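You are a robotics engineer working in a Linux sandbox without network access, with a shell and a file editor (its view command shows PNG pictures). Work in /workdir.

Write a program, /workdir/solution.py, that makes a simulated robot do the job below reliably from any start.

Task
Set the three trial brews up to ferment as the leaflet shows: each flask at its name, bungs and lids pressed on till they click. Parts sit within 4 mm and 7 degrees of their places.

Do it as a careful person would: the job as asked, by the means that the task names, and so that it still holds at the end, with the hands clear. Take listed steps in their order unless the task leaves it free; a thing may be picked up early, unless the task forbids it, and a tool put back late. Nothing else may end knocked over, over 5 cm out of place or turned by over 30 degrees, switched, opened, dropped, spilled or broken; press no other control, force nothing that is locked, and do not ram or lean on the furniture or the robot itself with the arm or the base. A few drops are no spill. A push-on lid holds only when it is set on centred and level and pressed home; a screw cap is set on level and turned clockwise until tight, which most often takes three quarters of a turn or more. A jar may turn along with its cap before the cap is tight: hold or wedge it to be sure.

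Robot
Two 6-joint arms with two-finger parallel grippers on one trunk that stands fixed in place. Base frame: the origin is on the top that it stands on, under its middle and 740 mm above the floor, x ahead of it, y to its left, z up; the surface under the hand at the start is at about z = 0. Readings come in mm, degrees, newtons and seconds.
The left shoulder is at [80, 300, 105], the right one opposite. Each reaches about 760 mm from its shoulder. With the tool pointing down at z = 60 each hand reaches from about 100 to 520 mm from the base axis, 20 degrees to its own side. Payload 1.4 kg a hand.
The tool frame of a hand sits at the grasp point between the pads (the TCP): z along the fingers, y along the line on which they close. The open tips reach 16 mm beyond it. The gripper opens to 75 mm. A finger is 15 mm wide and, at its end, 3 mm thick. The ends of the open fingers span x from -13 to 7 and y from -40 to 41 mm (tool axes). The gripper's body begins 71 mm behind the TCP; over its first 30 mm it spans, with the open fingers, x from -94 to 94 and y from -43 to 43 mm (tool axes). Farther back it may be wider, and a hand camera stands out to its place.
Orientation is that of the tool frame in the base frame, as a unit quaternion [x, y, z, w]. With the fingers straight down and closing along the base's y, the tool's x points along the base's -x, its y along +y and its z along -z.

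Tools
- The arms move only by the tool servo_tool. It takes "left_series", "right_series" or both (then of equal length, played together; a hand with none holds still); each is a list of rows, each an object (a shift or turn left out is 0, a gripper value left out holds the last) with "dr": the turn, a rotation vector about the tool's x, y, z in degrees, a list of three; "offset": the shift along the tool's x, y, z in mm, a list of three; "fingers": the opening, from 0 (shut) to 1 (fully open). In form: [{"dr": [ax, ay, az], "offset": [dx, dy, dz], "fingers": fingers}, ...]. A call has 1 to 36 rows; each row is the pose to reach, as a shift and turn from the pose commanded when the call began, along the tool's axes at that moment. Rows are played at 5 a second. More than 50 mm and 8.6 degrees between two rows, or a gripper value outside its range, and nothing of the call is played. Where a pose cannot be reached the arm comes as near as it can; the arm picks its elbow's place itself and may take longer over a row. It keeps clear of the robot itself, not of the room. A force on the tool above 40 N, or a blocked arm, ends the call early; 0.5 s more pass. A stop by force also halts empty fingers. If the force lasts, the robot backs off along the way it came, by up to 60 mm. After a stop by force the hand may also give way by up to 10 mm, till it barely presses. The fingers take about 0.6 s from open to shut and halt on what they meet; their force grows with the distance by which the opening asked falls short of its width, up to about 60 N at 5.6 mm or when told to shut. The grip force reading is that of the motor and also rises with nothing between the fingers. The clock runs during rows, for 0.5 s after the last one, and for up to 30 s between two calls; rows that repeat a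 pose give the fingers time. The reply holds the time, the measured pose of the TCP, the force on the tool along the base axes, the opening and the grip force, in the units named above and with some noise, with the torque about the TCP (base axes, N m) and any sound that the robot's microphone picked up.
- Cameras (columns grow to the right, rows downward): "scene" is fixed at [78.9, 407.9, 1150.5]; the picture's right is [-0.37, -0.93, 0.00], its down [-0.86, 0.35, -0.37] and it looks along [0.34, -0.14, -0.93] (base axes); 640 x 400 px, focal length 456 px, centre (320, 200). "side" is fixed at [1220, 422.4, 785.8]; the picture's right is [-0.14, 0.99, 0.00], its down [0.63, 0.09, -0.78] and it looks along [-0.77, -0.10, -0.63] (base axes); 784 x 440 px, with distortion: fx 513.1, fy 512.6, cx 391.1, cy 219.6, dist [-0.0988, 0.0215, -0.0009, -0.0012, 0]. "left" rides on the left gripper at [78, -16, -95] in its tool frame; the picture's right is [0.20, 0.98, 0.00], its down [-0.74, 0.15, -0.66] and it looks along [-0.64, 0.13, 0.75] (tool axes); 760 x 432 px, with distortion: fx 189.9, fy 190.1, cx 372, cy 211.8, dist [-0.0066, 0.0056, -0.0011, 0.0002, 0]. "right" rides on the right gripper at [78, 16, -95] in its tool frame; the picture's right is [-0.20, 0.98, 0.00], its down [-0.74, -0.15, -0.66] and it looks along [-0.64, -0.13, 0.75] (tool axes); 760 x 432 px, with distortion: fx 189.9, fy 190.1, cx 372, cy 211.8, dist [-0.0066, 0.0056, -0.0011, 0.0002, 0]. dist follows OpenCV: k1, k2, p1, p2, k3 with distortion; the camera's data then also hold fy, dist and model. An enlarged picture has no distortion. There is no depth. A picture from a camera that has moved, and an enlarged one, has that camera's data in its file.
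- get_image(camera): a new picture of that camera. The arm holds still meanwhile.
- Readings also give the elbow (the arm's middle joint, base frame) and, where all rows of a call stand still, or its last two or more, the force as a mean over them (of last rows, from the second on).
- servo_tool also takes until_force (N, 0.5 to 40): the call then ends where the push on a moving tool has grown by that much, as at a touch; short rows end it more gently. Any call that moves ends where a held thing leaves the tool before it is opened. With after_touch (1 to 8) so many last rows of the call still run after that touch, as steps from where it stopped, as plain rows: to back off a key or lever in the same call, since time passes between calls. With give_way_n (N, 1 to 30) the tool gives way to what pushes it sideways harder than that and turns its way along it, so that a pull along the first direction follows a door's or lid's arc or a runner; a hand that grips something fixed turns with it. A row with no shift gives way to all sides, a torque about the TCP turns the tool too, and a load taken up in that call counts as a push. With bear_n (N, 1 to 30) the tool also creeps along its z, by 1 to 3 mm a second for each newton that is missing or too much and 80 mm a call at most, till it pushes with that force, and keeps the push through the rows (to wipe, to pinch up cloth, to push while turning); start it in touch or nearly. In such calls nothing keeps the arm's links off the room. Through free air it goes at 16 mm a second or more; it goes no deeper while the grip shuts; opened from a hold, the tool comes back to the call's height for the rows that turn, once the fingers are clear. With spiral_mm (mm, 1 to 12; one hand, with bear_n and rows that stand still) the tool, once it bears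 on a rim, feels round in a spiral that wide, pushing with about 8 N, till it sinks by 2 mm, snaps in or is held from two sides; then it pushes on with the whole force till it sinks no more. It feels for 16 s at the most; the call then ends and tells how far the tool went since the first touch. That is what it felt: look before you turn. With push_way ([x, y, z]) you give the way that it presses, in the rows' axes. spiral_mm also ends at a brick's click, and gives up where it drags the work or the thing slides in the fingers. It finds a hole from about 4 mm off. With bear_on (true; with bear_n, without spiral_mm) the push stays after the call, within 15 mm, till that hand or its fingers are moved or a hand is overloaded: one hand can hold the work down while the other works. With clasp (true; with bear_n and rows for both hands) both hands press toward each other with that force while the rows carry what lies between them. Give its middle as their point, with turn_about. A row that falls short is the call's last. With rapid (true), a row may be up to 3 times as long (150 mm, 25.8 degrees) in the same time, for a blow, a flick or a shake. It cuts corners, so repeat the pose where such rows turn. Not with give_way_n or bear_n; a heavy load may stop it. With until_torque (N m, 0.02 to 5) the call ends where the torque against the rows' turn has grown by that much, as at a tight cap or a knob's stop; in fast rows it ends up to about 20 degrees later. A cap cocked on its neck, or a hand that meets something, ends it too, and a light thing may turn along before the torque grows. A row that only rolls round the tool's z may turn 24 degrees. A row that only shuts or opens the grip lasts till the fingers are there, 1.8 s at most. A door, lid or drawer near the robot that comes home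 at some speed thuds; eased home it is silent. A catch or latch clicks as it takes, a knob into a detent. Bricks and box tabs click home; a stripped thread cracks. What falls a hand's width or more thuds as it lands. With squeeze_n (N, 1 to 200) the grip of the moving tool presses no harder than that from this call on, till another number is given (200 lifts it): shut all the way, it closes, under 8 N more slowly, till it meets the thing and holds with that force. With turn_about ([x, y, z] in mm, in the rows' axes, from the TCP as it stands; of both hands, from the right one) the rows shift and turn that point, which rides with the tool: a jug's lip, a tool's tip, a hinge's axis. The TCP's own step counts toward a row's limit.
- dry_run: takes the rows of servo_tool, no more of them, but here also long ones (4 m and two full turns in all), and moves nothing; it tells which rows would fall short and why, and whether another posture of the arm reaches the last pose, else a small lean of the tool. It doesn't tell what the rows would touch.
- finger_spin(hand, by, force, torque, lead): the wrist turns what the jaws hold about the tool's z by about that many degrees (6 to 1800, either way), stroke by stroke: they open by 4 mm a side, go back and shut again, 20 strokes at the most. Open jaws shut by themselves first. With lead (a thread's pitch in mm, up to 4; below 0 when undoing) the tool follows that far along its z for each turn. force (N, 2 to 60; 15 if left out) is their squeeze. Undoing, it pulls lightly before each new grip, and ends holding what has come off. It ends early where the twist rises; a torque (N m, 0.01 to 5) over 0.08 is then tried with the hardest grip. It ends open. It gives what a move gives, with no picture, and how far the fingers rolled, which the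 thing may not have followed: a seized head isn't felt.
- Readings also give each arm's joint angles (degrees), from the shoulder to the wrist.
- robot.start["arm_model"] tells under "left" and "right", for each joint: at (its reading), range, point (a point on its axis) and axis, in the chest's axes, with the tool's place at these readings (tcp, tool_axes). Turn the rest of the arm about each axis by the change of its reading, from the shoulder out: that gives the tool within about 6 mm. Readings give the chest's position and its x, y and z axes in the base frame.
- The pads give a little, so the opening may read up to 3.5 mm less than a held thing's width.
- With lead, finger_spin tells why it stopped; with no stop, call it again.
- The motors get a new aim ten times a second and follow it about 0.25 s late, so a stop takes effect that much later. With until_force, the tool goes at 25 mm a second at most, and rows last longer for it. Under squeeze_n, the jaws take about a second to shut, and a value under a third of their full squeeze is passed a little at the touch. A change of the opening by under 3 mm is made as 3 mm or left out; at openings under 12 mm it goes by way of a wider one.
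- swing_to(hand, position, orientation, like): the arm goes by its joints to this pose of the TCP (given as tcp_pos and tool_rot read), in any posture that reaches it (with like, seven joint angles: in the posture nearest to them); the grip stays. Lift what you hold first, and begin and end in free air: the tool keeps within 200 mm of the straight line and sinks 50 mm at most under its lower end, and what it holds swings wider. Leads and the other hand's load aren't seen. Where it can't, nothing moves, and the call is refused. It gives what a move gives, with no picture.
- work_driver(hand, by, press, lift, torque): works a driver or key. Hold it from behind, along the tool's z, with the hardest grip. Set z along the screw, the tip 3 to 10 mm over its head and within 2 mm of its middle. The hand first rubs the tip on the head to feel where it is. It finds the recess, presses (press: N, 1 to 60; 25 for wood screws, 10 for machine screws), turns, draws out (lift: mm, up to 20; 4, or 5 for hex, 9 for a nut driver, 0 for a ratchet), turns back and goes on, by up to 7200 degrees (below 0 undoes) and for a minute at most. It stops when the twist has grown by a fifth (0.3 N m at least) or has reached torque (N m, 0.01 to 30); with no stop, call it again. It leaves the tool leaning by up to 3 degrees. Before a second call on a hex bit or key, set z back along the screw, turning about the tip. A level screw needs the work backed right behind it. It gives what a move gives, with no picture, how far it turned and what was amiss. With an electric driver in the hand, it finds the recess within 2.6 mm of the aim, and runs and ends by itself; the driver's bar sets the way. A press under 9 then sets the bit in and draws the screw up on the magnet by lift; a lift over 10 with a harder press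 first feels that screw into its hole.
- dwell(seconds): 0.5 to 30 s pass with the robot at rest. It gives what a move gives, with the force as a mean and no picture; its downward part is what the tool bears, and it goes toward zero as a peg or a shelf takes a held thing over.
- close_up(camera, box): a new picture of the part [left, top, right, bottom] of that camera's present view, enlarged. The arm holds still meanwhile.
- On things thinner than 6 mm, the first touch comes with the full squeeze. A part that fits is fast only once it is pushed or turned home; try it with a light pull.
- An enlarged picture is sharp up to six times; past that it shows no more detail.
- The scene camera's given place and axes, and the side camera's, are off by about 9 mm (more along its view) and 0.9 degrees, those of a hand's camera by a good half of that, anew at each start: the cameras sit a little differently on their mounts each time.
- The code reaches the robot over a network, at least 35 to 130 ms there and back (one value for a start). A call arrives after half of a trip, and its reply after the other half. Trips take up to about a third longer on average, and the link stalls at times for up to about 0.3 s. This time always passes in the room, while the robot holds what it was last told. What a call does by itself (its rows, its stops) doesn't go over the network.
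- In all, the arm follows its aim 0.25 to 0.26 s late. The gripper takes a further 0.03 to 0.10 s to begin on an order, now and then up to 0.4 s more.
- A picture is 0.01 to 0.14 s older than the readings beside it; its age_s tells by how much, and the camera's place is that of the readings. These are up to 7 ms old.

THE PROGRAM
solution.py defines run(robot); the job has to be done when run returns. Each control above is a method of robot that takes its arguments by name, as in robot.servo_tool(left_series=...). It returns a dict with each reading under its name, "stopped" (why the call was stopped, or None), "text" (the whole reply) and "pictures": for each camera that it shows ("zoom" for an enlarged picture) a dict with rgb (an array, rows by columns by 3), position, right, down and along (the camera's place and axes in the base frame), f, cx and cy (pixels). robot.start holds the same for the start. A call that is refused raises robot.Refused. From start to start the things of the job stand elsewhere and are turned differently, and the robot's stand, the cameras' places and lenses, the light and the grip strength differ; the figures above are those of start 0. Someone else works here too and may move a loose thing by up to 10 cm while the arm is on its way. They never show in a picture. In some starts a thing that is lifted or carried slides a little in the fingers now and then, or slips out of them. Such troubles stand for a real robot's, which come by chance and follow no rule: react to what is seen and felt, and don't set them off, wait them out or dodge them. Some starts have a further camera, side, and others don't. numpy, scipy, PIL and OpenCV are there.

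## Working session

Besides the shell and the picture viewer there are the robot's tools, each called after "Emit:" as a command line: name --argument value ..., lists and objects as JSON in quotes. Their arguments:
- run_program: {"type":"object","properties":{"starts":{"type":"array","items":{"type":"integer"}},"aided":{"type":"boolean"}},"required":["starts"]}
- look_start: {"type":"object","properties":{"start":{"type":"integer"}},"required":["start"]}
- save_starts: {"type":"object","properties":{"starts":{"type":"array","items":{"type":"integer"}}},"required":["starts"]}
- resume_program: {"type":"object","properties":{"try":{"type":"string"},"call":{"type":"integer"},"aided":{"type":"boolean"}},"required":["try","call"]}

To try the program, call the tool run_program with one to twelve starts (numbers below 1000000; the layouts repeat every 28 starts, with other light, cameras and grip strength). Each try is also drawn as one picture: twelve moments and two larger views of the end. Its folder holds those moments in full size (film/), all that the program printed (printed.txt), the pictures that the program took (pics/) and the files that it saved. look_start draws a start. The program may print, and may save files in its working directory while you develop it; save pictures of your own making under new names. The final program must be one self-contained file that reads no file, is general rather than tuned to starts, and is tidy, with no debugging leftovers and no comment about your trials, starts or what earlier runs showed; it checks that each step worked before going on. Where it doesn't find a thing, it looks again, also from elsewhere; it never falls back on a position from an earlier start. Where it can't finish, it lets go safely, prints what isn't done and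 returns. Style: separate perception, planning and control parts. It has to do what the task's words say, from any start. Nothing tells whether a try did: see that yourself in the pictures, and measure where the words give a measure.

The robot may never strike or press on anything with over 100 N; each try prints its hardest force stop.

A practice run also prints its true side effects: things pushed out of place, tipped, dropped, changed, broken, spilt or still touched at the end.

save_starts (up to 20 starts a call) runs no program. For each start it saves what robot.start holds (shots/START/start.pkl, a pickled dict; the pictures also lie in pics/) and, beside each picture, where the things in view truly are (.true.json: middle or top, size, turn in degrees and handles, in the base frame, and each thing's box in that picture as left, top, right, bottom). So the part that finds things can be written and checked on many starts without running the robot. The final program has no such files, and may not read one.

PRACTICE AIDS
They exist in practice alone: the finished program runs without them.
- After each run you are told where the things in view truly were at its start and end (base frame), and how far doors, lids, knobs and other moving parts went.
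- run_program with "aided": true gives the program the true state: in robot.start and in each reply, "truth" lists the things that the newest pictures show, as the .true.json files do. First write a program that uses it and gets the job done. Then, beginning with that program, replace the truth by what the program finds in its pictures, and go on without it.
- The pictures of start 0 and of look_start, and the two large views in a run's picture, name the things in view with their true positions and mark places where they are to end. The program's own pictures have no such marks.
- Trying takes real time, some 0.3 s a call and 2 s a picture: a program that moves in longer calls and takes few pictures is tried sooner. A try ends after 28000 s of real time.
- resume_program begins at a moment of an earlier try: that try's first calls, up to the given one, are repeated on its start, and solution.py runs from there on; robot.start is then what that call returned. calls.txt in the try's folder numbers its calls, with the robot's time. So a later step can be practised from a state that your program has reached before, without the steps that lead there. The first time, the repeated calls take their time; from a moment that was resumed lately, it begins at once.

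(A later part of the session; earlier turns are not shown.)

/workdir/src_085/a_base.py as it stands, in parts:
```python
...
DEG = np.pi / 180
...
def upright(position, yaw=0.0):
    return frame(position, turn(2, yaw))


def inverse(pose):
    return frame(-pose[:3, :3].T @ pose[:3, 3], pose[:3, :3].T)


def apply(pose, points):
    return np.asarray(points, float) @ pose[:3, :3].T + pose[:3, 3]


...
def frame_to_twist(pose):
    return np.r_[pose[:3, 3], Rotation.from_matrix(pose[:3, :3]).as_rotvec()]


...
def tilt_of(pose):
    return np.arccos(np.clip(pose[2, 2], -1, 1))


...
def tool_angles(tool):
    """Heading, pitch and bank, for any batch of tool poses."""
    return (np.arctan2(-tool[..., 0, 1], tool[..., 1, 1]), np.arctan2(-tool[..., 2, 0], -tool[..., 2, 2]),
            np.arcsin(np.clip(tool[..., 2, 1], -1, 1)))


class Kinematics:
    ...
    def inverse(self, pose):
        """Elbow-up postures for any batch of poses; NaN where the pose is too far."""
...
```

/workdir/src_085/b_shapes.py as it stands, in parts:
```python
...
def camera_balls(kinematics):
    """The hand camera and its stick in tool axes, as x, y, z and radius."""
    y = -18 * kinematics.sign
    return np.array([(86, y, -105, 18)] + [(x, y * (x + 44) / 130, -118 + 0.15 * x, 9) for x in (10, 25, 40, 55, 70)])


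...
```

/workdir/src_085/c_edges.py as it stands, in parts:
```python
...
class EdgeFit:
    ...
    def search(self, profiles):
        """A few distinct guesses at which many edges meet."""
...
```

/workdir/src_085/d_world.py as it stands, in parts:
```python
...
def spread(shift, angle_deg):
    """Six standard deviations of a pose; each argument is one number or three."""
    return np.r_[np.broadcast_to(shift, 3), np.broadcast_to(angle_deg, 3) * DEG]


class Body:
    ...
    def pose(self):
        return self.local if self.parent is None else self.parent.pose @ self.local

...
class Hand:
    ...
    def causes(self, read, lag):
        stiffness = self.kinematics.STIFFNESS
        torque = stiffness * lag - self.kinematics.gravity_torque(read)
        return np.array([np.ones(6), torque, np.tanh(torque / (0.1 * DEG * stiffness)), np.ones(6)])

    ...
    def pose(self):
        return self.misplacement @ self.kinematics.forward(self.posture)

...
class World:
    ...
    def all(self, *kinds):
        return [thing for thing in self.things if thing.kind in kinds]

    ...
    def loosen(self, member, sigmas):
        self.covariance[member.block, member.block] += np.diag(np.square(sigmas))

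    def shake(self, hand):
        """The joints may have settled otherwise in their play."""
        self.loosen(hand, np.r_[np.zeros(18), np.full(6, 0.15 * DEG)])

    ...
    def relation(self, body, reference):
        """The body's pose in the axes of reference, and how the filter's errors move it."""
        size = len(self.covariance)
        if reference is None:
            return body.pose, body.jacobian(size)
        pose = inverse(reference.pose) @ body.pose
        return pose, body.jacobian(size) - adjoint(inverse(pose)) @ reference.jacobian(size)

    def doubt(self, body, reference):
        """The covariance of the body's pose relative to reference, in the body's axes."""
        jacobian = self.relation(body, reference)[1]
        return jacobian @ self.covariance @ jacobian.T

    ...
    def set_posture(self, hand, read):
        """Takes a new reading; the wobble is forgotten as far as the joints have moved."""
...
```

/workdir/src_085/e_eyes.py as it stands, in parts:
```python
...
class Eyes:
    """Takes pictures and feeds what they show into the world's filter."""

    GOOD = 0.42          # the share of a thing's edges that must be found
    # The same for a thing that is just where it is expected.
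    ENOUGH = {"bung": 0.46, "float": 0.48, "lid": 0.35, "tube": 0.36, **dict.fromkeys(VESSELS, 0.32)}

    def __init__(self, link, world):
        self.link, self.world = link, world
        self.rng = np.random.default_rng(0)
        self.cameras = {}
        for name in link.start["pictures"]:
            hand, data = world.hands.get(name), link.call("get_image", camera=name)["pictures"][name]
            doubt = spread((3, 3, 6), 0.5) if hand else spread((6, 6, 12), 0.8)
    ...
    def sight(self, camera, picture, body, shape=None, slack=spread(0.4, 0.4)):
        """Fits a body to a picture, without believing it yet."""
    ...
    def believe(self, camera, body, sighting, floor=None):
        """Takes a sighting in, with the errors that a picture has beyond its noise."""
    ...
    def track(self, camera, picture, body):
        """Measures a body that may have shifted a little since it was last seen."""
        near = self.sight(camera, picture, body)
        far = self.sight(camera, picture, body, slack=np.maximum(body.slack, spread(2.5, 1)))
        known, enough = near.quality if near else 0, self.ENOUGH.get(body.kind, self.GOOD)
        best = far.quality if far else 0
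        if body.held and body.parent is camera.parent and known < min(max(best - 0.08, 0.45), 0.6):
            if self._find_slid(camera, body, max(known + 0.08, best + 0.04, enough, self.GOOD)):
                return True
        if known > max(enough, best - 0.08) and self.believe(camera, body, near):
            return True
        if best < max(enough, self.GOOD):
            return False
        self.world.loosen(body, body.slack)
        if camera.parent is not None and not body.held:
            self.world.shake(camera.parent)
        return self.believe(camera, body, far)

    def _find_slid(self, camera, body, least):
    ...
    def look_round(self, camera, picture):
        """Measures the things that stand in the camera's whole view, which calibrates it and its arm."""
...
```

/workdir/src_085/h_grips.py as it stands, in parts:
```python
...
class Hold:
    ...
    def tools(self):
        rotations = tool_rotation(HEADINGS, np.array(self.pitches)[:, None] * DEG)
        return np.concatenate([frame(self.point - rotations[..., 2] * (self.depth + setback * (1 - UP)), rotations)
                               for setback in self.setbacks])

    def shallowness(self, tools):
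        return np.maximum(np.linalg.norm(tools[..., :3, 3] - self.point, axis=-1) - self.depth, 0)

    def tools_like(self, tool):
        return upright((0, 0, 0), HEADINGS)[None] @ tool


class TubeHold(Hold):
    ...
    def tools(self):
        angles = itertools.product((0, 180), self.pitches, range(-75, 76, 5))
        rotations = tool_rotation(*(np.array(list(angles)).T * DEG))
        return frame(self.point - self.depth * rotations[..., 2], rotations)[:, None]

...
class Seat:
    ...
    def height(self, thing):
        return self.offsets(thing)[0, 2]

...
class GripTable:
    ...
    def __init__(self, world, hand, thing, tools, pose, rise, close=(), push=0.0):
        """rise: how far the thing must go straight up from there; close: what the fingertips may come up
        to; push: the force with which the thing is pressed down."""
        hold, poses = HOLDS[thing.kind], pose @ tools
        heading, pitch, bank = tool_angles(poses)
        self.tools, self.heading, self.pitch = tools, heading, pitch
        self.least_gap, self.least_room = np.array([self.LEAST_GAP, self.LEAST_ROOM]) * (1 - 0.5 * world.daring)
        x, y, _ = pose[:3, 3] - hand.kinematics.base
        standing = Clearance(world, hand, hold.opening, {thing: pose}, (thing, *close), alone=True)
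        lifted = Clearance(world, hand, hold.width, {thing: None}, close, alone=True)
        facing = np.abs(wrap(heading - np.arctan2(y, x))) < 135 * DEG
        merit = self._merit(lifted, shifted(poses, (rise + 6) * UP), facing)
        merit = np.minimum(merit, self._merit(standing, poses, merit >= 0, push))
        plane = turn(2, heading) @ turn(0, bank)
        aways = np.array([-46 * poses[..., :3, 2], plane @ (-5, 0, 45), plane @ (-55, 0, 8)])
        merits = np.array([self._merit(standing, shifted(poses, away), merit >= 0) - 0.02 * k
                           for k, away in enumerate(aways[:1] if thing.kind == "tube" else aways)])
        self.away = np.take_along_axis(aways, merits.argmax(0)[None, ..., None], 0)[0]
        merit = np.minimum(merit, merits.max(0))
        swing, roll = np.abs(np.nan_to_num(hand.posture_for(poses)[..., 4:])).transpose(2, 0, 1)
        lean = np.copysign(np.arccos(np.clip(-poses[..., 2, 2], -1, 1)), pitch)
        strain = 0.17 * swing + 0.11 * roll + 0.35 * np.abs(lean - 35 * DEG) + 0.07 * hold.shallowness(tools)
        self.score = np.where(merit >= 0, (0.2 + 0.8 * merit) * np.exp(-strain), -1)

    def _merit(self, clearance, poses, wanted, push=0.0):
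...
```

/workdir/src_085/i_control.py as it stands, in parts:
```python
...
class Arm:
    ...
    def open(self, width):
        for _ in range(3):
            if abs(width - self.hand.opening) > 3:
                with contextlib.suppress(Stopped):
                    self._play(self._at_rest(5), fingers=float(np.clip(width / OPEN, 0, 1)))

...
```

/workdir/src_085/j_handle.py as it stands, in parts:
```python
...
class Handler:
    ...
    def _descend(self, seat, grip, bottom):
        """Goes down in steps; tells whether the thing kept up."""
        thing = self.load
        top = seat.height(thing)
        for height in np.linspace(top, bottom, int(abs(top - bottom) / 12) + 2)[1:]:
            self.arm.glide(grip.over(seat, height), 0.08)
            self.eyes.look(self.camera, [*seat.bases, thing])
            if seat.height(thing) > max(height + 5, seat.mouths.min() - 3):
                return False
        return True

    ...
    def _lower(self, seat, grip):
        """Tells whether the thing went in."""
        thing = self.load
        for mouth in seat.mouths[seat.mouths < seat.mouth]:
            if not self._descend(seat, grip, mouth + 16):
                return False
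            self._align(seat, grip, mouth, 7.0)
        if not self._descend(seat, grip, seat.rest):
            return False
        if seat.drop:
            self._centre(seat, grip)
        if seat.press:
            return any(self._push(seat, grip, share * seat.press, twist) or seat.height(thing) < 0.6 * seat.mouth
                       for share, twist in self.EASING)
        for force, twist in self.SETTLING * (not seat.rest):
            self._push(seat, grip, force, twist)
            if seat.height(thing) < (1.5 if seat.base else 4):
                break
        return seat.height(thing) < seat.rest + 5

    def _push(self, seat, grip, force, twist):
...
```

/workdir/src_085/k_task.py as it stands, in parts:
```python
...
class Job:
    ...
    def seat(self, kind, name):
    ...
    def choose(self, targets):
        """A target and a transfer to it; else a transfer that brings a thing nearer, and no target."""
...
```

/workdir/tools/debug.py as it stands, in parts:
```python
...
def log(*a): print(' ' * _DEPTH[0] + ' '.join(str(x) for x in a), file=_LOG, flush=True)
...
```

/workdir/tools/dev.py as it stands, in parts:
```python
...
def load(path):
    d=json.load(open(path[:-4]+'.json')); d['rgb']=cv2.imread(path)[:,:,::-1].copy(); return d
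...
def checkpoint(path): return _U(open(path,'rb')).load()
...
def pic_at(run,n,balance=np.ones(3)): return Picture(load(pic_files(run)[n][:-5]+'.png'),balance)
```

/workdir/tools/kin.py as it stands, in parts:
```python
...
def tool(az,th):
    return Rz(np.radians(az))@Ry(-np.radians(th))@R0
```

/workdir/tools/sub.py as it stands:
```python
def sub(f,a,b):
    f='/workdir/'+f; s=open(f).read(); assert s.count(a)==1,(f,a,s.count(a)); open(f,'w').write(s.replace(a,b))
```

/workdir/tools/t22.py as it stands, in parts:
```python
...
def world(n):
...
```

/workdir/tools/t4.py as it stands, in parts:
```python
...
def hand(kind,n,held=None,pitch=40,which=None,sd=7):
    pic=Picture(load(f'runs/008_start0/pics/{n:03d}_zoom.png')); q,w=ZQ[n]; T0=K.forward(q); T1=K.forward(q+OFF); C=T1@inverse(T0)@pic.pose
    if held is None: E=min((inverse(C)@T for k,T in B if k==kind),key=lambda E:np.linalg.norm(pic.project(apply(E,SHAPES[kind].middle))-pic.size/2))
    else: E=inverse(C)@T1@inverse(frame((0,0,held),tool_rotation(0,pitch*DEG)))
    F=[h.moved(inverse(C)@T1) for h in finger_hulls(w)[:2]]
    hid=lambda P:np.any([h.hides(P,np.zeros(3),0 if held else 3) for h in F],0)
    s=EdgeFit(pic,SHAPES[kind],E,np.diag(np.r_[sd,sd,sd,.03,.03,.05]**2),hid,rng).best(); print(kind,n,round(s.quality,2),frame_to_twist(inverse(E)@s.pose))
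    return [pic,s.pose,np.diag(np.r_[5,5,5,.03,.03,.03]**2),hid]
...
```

```bash
cd /workdir; cut -c1-150 runs/085_start215/log.txt | grep -v " bear " | awk '/625 t660. take/{f=1} f' | head -60; grep -c "NO [6-9][0-9]/\|NO [0-9]*/[6-9][0-9]" runs/08[345]*/log.txt | grep -v ":0"; grep -h "NO [6-9][0-9]/\|NO [0-9]*/[6-9][0-9]" runs/08[345]*/log.txt | cut -c1-140
```

```text
 [625 t660] take L float h31/p-30 on bench
  [626] round scene st ho tu pl gi 
  [627] round left fl 
  [629] round left fl 
  [630] left float 97/97 at [148.5 280.8   0.5] tilt 0.0
  [631] glide miss [-1.2  0.6 -0. ] z 47.6
  [632] come_in miss [-1.7  0.4 -0.7] z 33.0
  [633] left float NO 80/92 at [148.5 280.8   0.5] tilt 0.0
  FAIL take the float isn't where it was
[633 t668] recover the float isn't where it was
 [634] glide miss [-0.2  1.  -1.3] z 70.9
 [634 t671] find float
  [636] fit float [757. 214.] (0.15, 71)
  [637] fit float [862. 121.] (0.17, 71)
  again scene float False [148.5 280.8]
  again right float False [148.5 280.8]
  [639] left float 97/97 at [148.4 281.1   0.6] tilt 0.1
[639 t671] place float:ci
 chose None 0.31 [148.4 281.1]
 [639 t671] park R 1.22
 [639 t671] take L float h39/p-30 on bench
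  [640] round scene st ho tu pl gi 
  [641] round left fl 
  [643] round left fl 
  [644] left float 97/97 at [148.7 280.7   0.6] tilt 0.1
  [645] glide miss [-0.3  0.4 -0.6] z 47.2
  [646] come_in miss [-1.4  0.8  0.1] z 33.9
  [647] left float NO 85/93 at [148.7 280.7   0.6] tilt 0.1
  FAIL take the float isn't where it was
[647 t687] recover the float isn't where it was
 [648] glide miss [-0.2 -0.1 -1.9] z 70.3
 [648 t690] find float
  [650] fit float [756. 215.] (0.15, 70)
  [651] fit float [862. 121.] (0.16, 71)
  again scene float False [148.7 280.7]
  again right float False [148.7 280.7]
  [653] left float 97/98 at [148.3 281.    0.7] tilt 0.2
[653 t690] place float:ci
 chose None 0.23 [148.3 281. ]
 [653 t690] park R 1.22
 [653 t690] take L float h46/p-35 on bench
  [654] round scene st ho tu pl gi 
  [655] round left fl 
  [657] round left st gi fl 
  [658] left float 97/97 at [148.7 280.5   0.7] tilt 0.2
  [659] glide miss [-0.5  1.1 -0.3] z 46.4
  [660] come_in miss [-0.9  1.3  0. ] z 33.6
  [661] left float 93/95 at [148.6 280.5   0.7] tilt 0.4
  [662] shut 19.1 16.2
  [663] left float 96/96 at [-13.7   0.3  29.7] tilt 0.2 w 19.1
  [664] glide miss [-1.  1. -2.] z 60.9
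  [665] left float 97/97 at [-13.7   0.4  29.7] tilt 0.3 w 19.1
 [665 t710] put L on bench
  leaving 0.48 h120/p-35
  [666] round scene st ho tu pl gi 
  [668] round left st 
  [669] left float 97/97 off [-60.7  33.2  31.1] tilt [-0.  -0.8] w 19.1
  [671] round left st 
  [672] scene float 96/- off [ 1.2  1.2 32.3] tilt [-0.1 -0.4] w 19.1
  [673] left float 97/97 off [ 1.2  1.3 32.3] tilt [-0.1 -0.5] w 19.1
runs/083_start138/log.txt:1
runs/083_start187/log.txt:1
runs/085_start215/log.txt:3
runs/085_start223/log.txt:1
  [897] left bung 77/77, water 87/87, tube NO 55/71 at [ 84.2  26.1 -88. ] tilt 0.4
  [708] left float NO 79/88 at [146.7 269.9   0.4] tilt 0.0
  [619] left float NO 81/92 at [148.9 280.8   0.3] tilt 0.0
  [633] left float NO 80/92 at [148.5 280.8   0.5] tilt 0.0
  [647] left float NO 85/93 at [148.7 280.7   0.6] tilt 0.1
  [927] side holder 81/81, lid NO 79/- off [ 0.5 -0.5 23.3] tilt [ 0.2 -0.2] w 40.0
```

```bash
cd /workdir; cat > /tmp/t.py <<'E'
exec(open('tools/dev.py').read())
run='runs/085_start215'; J=checkpoint(run+'/ck_610.pkl'); W=J.world; hand=W.hands['left']; E=J.eyes; cam=E.cameras['left']
M=pickle.load(open(run+'/moves.pkl','rb')); fl=min(W.all('float'),key=lambda t:np.linalg.norm(t.pose[:2,3]-(149,281)))
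def go(n):
    m=[m for m in M if m['n']==n][0]; hand.command=m['cmds'][-1]; W.set_posture(hand,m['read']); print(n,np.degrees(m['read']),np.degrees(hand.command-hand.read),hand.causes(hand.read,hand.command-hand.read)[2])
print([m['n'] for m in M if 610<m['n']<620])
hand.opening=47
go(612); print(E.look_round(cam,pic_at(run,613,cam.balance)))
go(614); print(E.look_round(cam,pic_at(run,615,cam.balance))); print(E.track(cam,pic_at(run,616,cam.balance),fl))
go(617); go(618)
pic=pic_at(run,619,cam.balance)
far=E.sight(cam,pic,fl,slack=np.maximum(fl.slack,spread(2.5,1))); ex=W.relation(fl,cam)[0]
d=frame_to_twist(inverse(ex)@far.pose); print(far.quality,d[:3],np.degrees(d[3:]),far.twist, np.sqrt(np.diag(W.doubt(fl,cam)))*[1,1,1,57,57,57])
W.loosen(fl,fl.slack)
for k in range(12):
    W.shake(hand); r=E.believe(cam,fl,far); print(k,r)
    if r: break
print(fl.pose[:3,3],np.degrees(tilt_of(fl.pose)),np.degrees(hand.errors))
E
python3 /tmp/t.py
```

```text
[612, 614, 617, 618]
612 [13.59 -5.61 30.99 -6.07 -5.93 14.59] [-0.01  0.1   0.34 -0.31 -0.56  0.15] [-0.11 -1.   -1.    1.   -1.    0.91]
[<__main__.Body object at 0x7f94817f7ce0>, <__main__.Body object at 0x7f9468553860>, <__main__.Body object at 0x7f94684ffac0>]
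614 [ 14.71   5.51  34.22  -7.77 -10.    13.9 ] [-0.16  0.74  0.2  -0.46 -0.58  0.06] [-0.93 -1.   -1.    1.   -1.    0.54]
[<__main__.Body object at 0x7f94684ffac0>]
True
617 [ 13.29   5.82  40.8  -14.63 -10.6   14.97] [-0.42  0.33  0.25 -0.34 -0.43  0.59] [-1. -1. -1.  1. -1.  1.]
618 [ 12.51   6.32  44.19 -18.53 -10.97  15.88] [-0.32  0.27  0.25 -0.4  -0.45  0.27] [-1.   -1.   -1.    1.   -1.    0.99]
0.8992143532765557 [ 1.32 -0.89  0.71] [-3.03 -1.84 -0.  ] [ 0.41  0.59  0.57  0.02 -0.02  0.  ] [ 0.43  0.44  0.4   0.14  0.15 29.85]
0 False
1 False
2 False
3 True
[150.47 279.46   0.38] 0.1781903070790282 [[-0.    1.09 -0.23 -2.62  1.81  1.37]
 [-0.05 -0.04 -0.02 -0.26 -0.34 -0.45]
 [-0.08 -0.1  -0.13 -0.1  -0.04  0.01]
 [ 0.04 -0.06 -0.05 -0.38 -0.87 -0.56]]
```

```bash
cd /workdir; python3 - <<'E'
exec(open('tools/sub.py').read())
sub('src/e_eyes.py','''            self.world.shake(camera.parent)
        return self.believe(camera, body, far)
''','''            self.world.shake(camera.parent)
        return self.believe(camera, body, far) or (best > self.PLAIN and self.believe(camera, body, far, spread(1, 2)))
''')
sub('src/e_eyes.py','''    # The same for a thing that is just where it is expected.
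''','''    PLAIN = 0.75         # the same for a sighting that counts, roughly, even where it doesn't agree well
    # The same for a thing that is just where it is expected.
''')
sub('src/j_handle.py','''        return seat.height(thing) < seat.rest + 5
''','''        return abs(seat.height(thing) - seat.rest) < 5
''')
sub('src/j_handle.py','''        """Goes down in steps; tells whether the thing kept up."""''','''        """Goes down in steps; tells whether the thing kept up, and upright."""''')
sub('src/j_handle.py','''            if seat.height(thing) > max(height + 5, seat.mouths.min() - 3):
''','''            if seat.height(thing) > max(height + 5, seat.mouths.min() - 3) or tilt_of(thing.pose) > 9 * DEG:
''')
sub('src/h_grips.py','''    def shallowness(self, tools):
        return np.maximum(np.linalg.norm(tools[..., :3, 3] - self.point, axis=-1) - self.depth, 0)
''','''    def drawback(self, tools, eye):
        """What speaks against these tools, with the hand's camera at eye in their axes: a shallow grip."""
        return 0.07 * np.maximum(np.linalg.norm(tools[..., :3, 3] - self.point, axis=-1) - self.depth, 0)
''')
sub('src/h_grips.py','''    def tools_like(self, tool):
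        return tool[None, None]
''','''    def drawback(self, tools, eye):
        """Seen from within its own plane, one leg of the tube hides the other."""
        return 2 * np.maximum(1 - np.abs(tools[..., 1, :3] @ eye + tools[..., 1, 3]) / 24, 0)

    def tools_like(self, tool):
        return tool[None, None]
''')
E
grep -n "def camera_balls" -A8 src/b_shapes.py
```

```text
378:def camera_balls(kinematics):
379-    """The hand camera and its stick in tool axes, as x, y, z and radius."""
380-    y = -18 * kinematics.sign
381-    return np.array([(86, y, -105, 18)] + [(x, y * (x + 44) / 130, -118 + 0.15 * x, 9) for x in (10, 25, 40, 55, 70)])
382-
383-
384-def finger_cores(opening):
385-    """Points along the middle of each finger, in tool axes."""
386-    return np.array([(0, s * (opening / 2 + y), z) for s in (-1, 1) for y, z in np.linspace((2.5, 14), (17, -66), 7)])
```

```bash
cd /workdir; python3 - <<'E'
exec(open('tools/sub.py').read())
sub('src/h_grips.py','tools[..., 1, 3]) / 24, 0)','tools[..., 1, 3]) / 26, 0)')
sub('src/h_grips.py','''        strain = 0.17 * swing + 0.11 * roll + 0.35 * np.abs(lean - 35 * DEG) + 0.07 * hold.shallowness(tools)
''','''        strain = 0.17 * swing + 0.11 * roll + 0.35 * np.abs(lean - 35 * DEG)
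        strain += hold.drawback(tools, camera_balls(hand.kinematics)[0, :3])
''')
E
grep -n shallowness src/* tools/*; python3 /tmp/t.py | tail -8
cat > /tmp/u.py <<'E'
exec(open('tools/dev.py').read())
import re
for run in sorted(glob.glob('runs/08[45]_start*'))+['runs/077_start105','runs/077_start27','runs/077_start113']:
    s=open(run+'/log.txt').read(); m=re.search(r'checkpoint (\d+) placed 13',s)
    J=checkpoint(f'{run}/ck_{m[1]}.pkl'); J.planner.__dict__.update(whim=0.,rng=np.random.default_rng(0))
    t,tr=J.choose([('tube','ginger')]); T=tr.grip.tool
    old=re.findall(r"chose \('tube', 'ginger'\) ([\d.]+)",s)[0]
    print(run[5:],tr.hand.side[0],old,round(tr.score,2),np.degrees(tool_angles(T)).round(),apply(T,np.array([78,-16*tr.hand.kinematics.sign,-95.])).round(),J.world.daring)
E
python3 /tmp/u.py
```

```text
tools/t22.py:22:        h,p,b=np.degrees(tool_angles(T.grip.tool)); d=HOLDS[T.thing.kind].shallowness(T.grip.tool)
tools/t56.py:7:  print(z,np.c_[np.degrees(np.array(tool_angles(poses[ok])[:2]).T),HOLDS['plum'].shallowness(tools.reshape(-1,4,4)[ok]),np.degrees(hand.room(Q[ok])),C.true_gaps(Q[ok]),C.guarded_gaps(Q[ok])].round(0).tolist())
0 False
1 False
2 False
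3 True
[150.47 279.46   0.38] 0.1781903070790282 [[-0.    1.09 -0.23 -2.62  1.81  1.37]
 [-0.05 -0.04 -0.02 -0.26 -0.34 -0.45]
 [-0.08 -0.1  -0.13 -0.1  -0.04  0.01]
 [ 0.04 -0.06 -0.05 -0.38 -0.87 -0.56]]
084_start200 l 0.83 0.7 [ -0.  35. -70.] [-76.  29. 188.] 0.0
084_start201 l 0.76 0.76 [ -0.  30. -50.] [-72.  26. 203.] 0.0
084_start202 l 0.7 0.68 [ -0.  30. -70.] [-72.  38. 192.] 0.0
084_start203 l 0.89 0.86 [ -0.  25. -50.] [-68.  33. 210.] 0.0
084_start204 l 0.82 0.73 [ -0.  35. -60.] [-76.  23. 193.] 0.0
084_start205 l 0.88 0.77 [ -0.  30. -60.] [-72.  32. 198.] 0.0
084_start206 l 0.85 0.78 [ -0.  30. -60.] [-72.  32. 198.] 0.0
084_start207 l 0.47 0.47 [180.  -0.  65.] [123.  96. 188.] 0.0
084_start208 l 0.87 0.87 [ -0.  20. -50.] [-62.  41. 216.] 0.0
084_start209 l 0.69 0.68 [ -0.  35. -65.] [-76.  26. 191.] 0.0
084_start210 l 0.94 0.94 [ -0.  25. -40.] [-68.  24. 215.] 0.0
084_start211 l 0.66 0.19 [ -0.  50. -30.] [-81. -12. 172.] 0.0
085_start212 l 0.86 0.86 [ -0.  25. -50.] [-68.  33. 210.] 0.0
085_start213 l 0.82 0.72 [ -0.  60. -35.] [-80. -23. 155.] 0.0
085_start214 l 0.78 0.25 [ -0.  40. -65.] [-78.  17. 186.] 0.0
085_start215 l 0.91 0.91 [ -0.  20. -45.] [-62.  36. 219.] 0.0
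085_start216 l 0.81 0.81 [ -0.  20. -55.] [-62.  45. 212.] 0.0
085_start217 l 0.76 0.69 [ -0.  35. -65.] [-76.  26. 191.] 0.0
085_start218 l 0.83 0.8 [ -0.  30. -55.] [-72.  29. 201.] 0.0
085_start219 l 0.69 0.69 [ -0.  25. -70.] [-68.  48. 195.] 0.0
085_start220 l 0.86 0.82 [ -0.  30. -55.] [-72.  29. 201.] 0.0
085_start221 l 0.82 0.81 [ -0.  30. -50.] [-72.  26. 203.] 0.0
085_start222 l 0.95 0.95 [ -0.  20. -40.] [-62.  30. 222.] 0.0
085_start223 l 0.92 0.77 [ -0.  60. -35.] [-80. -23. 155.] 0.0
077_start105 l 0.77 0.7 [ -0.  35. -65.] [-76.  26. 191.] 0.0
077_start27 l 0.91 0.77 [ -0.  60. -35.] [-80. -23. 155.] 0.0
077_start113 r 0.64 0.58 [-0. 60. 70.] [-80.  22. 170.] 0.0
```

```bash
cd /workdir; cut -c1-150 runs/085_start223/log.txt | grep -v "round\| miss \| bear " | awk '/checkpoint 319/{f=1} /checkpoint 436/{f=0} f' | tail -62; ls runs/085_start223 | grep -v pkl; cat runs/085_start223/printed.txt
```

```text
   [353] left ginger 67/67, bung 72/73 off [ 0.6  1.6 12.8] tilt [-0.4  0.1] w 36.1
   [354] press 12.6 [363.1  81.7 193.1] F [-1.0, 0.4, 11.3]
   [355] left ginger 69/69, bung 72/72 off [ 0.7 -0.2 12.2] tilt [-0.3 -0.4] w 36.1
  [358] left ginger 68/68, bung 77/77 off [-1.  -0.5 35.4] tilt [0.2 0.5] w 36.1
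  [360] left ginger 66/67, bung 78/78 off [-0.8  0.6 27.2] tilt [ 0.5 -0. ] w 36.1
  [362] left ginger 68/68, bung 80/80 off [-1.2 -0.1 24.4] tilt [0.2 0.1] w 36.1
  [364] left ginger 69/69, bung 77/77 off [ 0.4 -0.2 22. ] tilt [-0.1  0.5] w 36.1
  [364 t332] _lower L on ginger h-35/p35
   [366] left ginger 69/69, bung 77/77 off [ 1.7 -0.5 13.8] tilt [-0.3  0.2] w 36.1
   [368] press 8.4 [364.3  82.  194.7] F [-1.9, 0.6, 5.6]
   [369] left ginger 68/67, bung 73/73 off [ 0.7  0.1 13.2] tilt [-0.4  0.2] w 36.1
   [370] press 11.2 [364.4  81.9 194.5] F [-0.4, 0.9, 9.8]
   [371] left ginger 68/68, bung 73/73 off [ 1.2  0.2 13.3] tilt [-0.3  0.3] w 35.9
   [372] press 12.6 [363.6  82.6 192.2] F [-0.2, -0.7, 10.7]
   [373] left ginger 68/69, bung 77/77 off [ 0.2 -0.2 11.1] tilt [0.3 0.2] w 35.9
  [376] left ginger 67/68, bung 78/78 off [-0.  -0.8 36.8] tilt [0.2 0.3] w 35.9
  [378] left ginger 67/67, bung 81/81 off [-3.5  0.4 28.6] tilt [0.4 0.2] w 35.9
  [380] left ginger 69/69, bung 77/77 off [-3.8 -0.2 22.8] tilt [0.  0.4] w 35.9
  [382] left ginger 67/68, bung 79/79 off [-3.5  0.7 21.3] tilt [0. 0.] w 35.9
  [384] left ginger 68/68, bung 78/78 off [-2.3 -0.6 23.6] tilt [ 0.  -0.1] w 35.9
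  [384 t354] _lower L on ginger h-35/p35
   [386] left ginger 68/68, bung 76/75 off [ 1.  -0.2 14.1] tilt [-0.4 -0.1] w 35.9
   [388] press 8.4 [363.9  82.8 194.5] F [-0.5, 0.6, 5.7]
   [389] left ginger 66/67, bung 70/69 off [ 0.1  0.3 13.3] tilt [-0.5 -0. ] w 35.9
   [390] press 11.2 [362.9  82.4 194.6] F [0.4, 1.3, 10.7]
   [391] left ginger 69/69, bung 73/73 off [-0.   0.2 13.5] tilt [-0.5  0. ] w 35.9
   [392] press 12.6 [363.2  82.6 192.4] F [0.0, -2.5, 12.9]
   [393] left ginger 67/67, bung 68/68 off [-0.  -0.1 11.3] tilt [-0.1  0.1] w 35.9
  [396] left ginger 67/67, bung 75/75 off [-0.6 -0.7 35.6] tilt [-0.1  0.3] w 35.9
  [398] left ginger 66/66, bung 79/79 off [-2.6 -0.8 28.5] tilt [0.5 0.1] w 35.9
  [400] left ginger 69/69, bung 78/78 off [-1.2 -0.3 22.7] tilt [0.2 0.1] w 35.9
  [400 t372] _lower L on ginger h-35/p35
   [402] left ginger 68/68, bung 74/74 off [-0.3  0.2 13.5] tilt [-0.2  0. ] w 35.9
   [404] press 8.4 [363.5  82.3 194.8] F [0.4, -0.9, 8.3]
   [405] left ginger 67/67, bung 71/71 off [-0.2  0.1 13.3] tilt [-0.3  0.1] w 35.9
   [406] press 11.2 [363.   83.2 194.2] F [-1.2, 1.8, 9.0]
   [407] left ginger 68/68, bung 74/74 off [-0.4  0.3 13.5] tilt [-0.2 -0.1] w 35.9
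   [408] press 12.6 [363.1  82.9 193.2] F [-2.0, -0.8, 11.3]
   [409] left ginger 69/69, bung 72/72 off [-0.4 -0.1 12. ] tilt [ 0.1 -0.1] w 35.9
  [412] left ginger 68/68, bung 79/79 off [-1.1 -1.1 36.4] tilt [0.3 0.2] w 35.9
  [414] left ginger 66/66, bung 78/78 off [ 0.3 -0.6 29.8] tilt [0.5 0.2] w 35.9
  [416] left ginger 66/67, bung 77/77 off [ 1.4  0.3 20.4] tilt [ 0.5 -0.2] w 35.9
  [416 t389] _lower L on ginger h-35/p35
   [418] left ginger 66/67, bung 73/73 off [ 1.6  0.2 13.4] tilt [-0.4 -0.1] w 35.9
   [420] press 8.4 [365.   83.1 194.6] F [-1.6, 1.0, 6.5]
   [421] left ginger 68/68, bung 72/73 off [ 0.3  0.1 13.1] tilt [-0.2  0.4] w 35.9
   [422] press 11.2 [363.3  81.1 191.9] F [-0.8, 1.8, 9.6]
   [423] left ginger 67/67, bung 75/76 off [ 0.2 -0.2 10.9] tilt [0.4 0.2] w 35.9
   [424] press 12.6 [363.8  81.2 187.7] F [1.9, -2.0, 11.9]
   [425] left ginger 68/68, bung 75/74 off [ 0.2 -0.2  6.6] tilt [1.2 0.2] w 35.9
  [425 t397] _fasten L on ginger 
   [426] press 11.2 [364.7  82.3 187.4] F [-0.7, 0.4, 10.4]
   [427] left ginger 67/67, bung 75/75 off [ 0.2 -0.1  6. ] tilt [0.7 0.1] w 35.9
   [429] press 19.6 [364.1  84.1 185.1] F [-1.5, 0.9, 13.7]
   [430] left ginger 65/65, bung 77/77 off [-0.  -0.1  4.3] tilt [ 0.4 -0.1] w 35.9
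   !! 431 ['heard: snap']
   [431] press 26.6 [363.4  81.3 182.4] F [-0.8, 1.1, 12.9]
   [432] left ginger 64/63, bung 85/85 off [-0.  -0.2  1.1] tilt [ 0.8 -0.1] w 35.9
  [432 t407] _wring L on ginger  0
  [432 t407] _let_go L on ginger h-35/p35
 [434 t410] confirm L bung on ginger
  [436] left ginger 62/61, bung 87/87 at [ -0.3   0.3 139.6] tilt 0.7
calls.txt
film
film.png
log.txt
pics
printed.txt
solution.py
own ci 0.9,-0.3 pl 1.2,0.8 gi -1.6,1.6 wa 1.9,-0.6
placed 14 calls 1051 sim 1198 real 2253 wait 2089 ["578 confirm: the bung doesn't sit as it should", '874 put: there is no free way for the arm', '875 put: there is no free way for the arm', '876 put: there is no free way for the arm', '877 put: there is no free way for the arm', '878 put: there is no free way for the arm', '879 put: there is no free way for the arm', '880 put: there is no free way for the arm']
```

```bash
cd /workdir; sed -n 40,50p src/e_eyes.py; tools/build.sh None; awk 'length>120' src/*
```

```text
            part = body.shape.outline(apply(inverse(pose), eye))
            part = part.pick(part.seen & ~self.hidden(body, apply(body.pose, part.points)))
            parts.append(Outline(apply(pose, part.points), part.tangents @ pose[:3, :3].T,
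                                 part.inward @ pose[:3, :3].T, part.inner, part.outer, True))
        return Outline.join(parts)


class Eyes:
    """Takes pictures and feeds what they show into the world's filter."""

    GOOD = 0.42          # the share of a thing's edges that must be found
```

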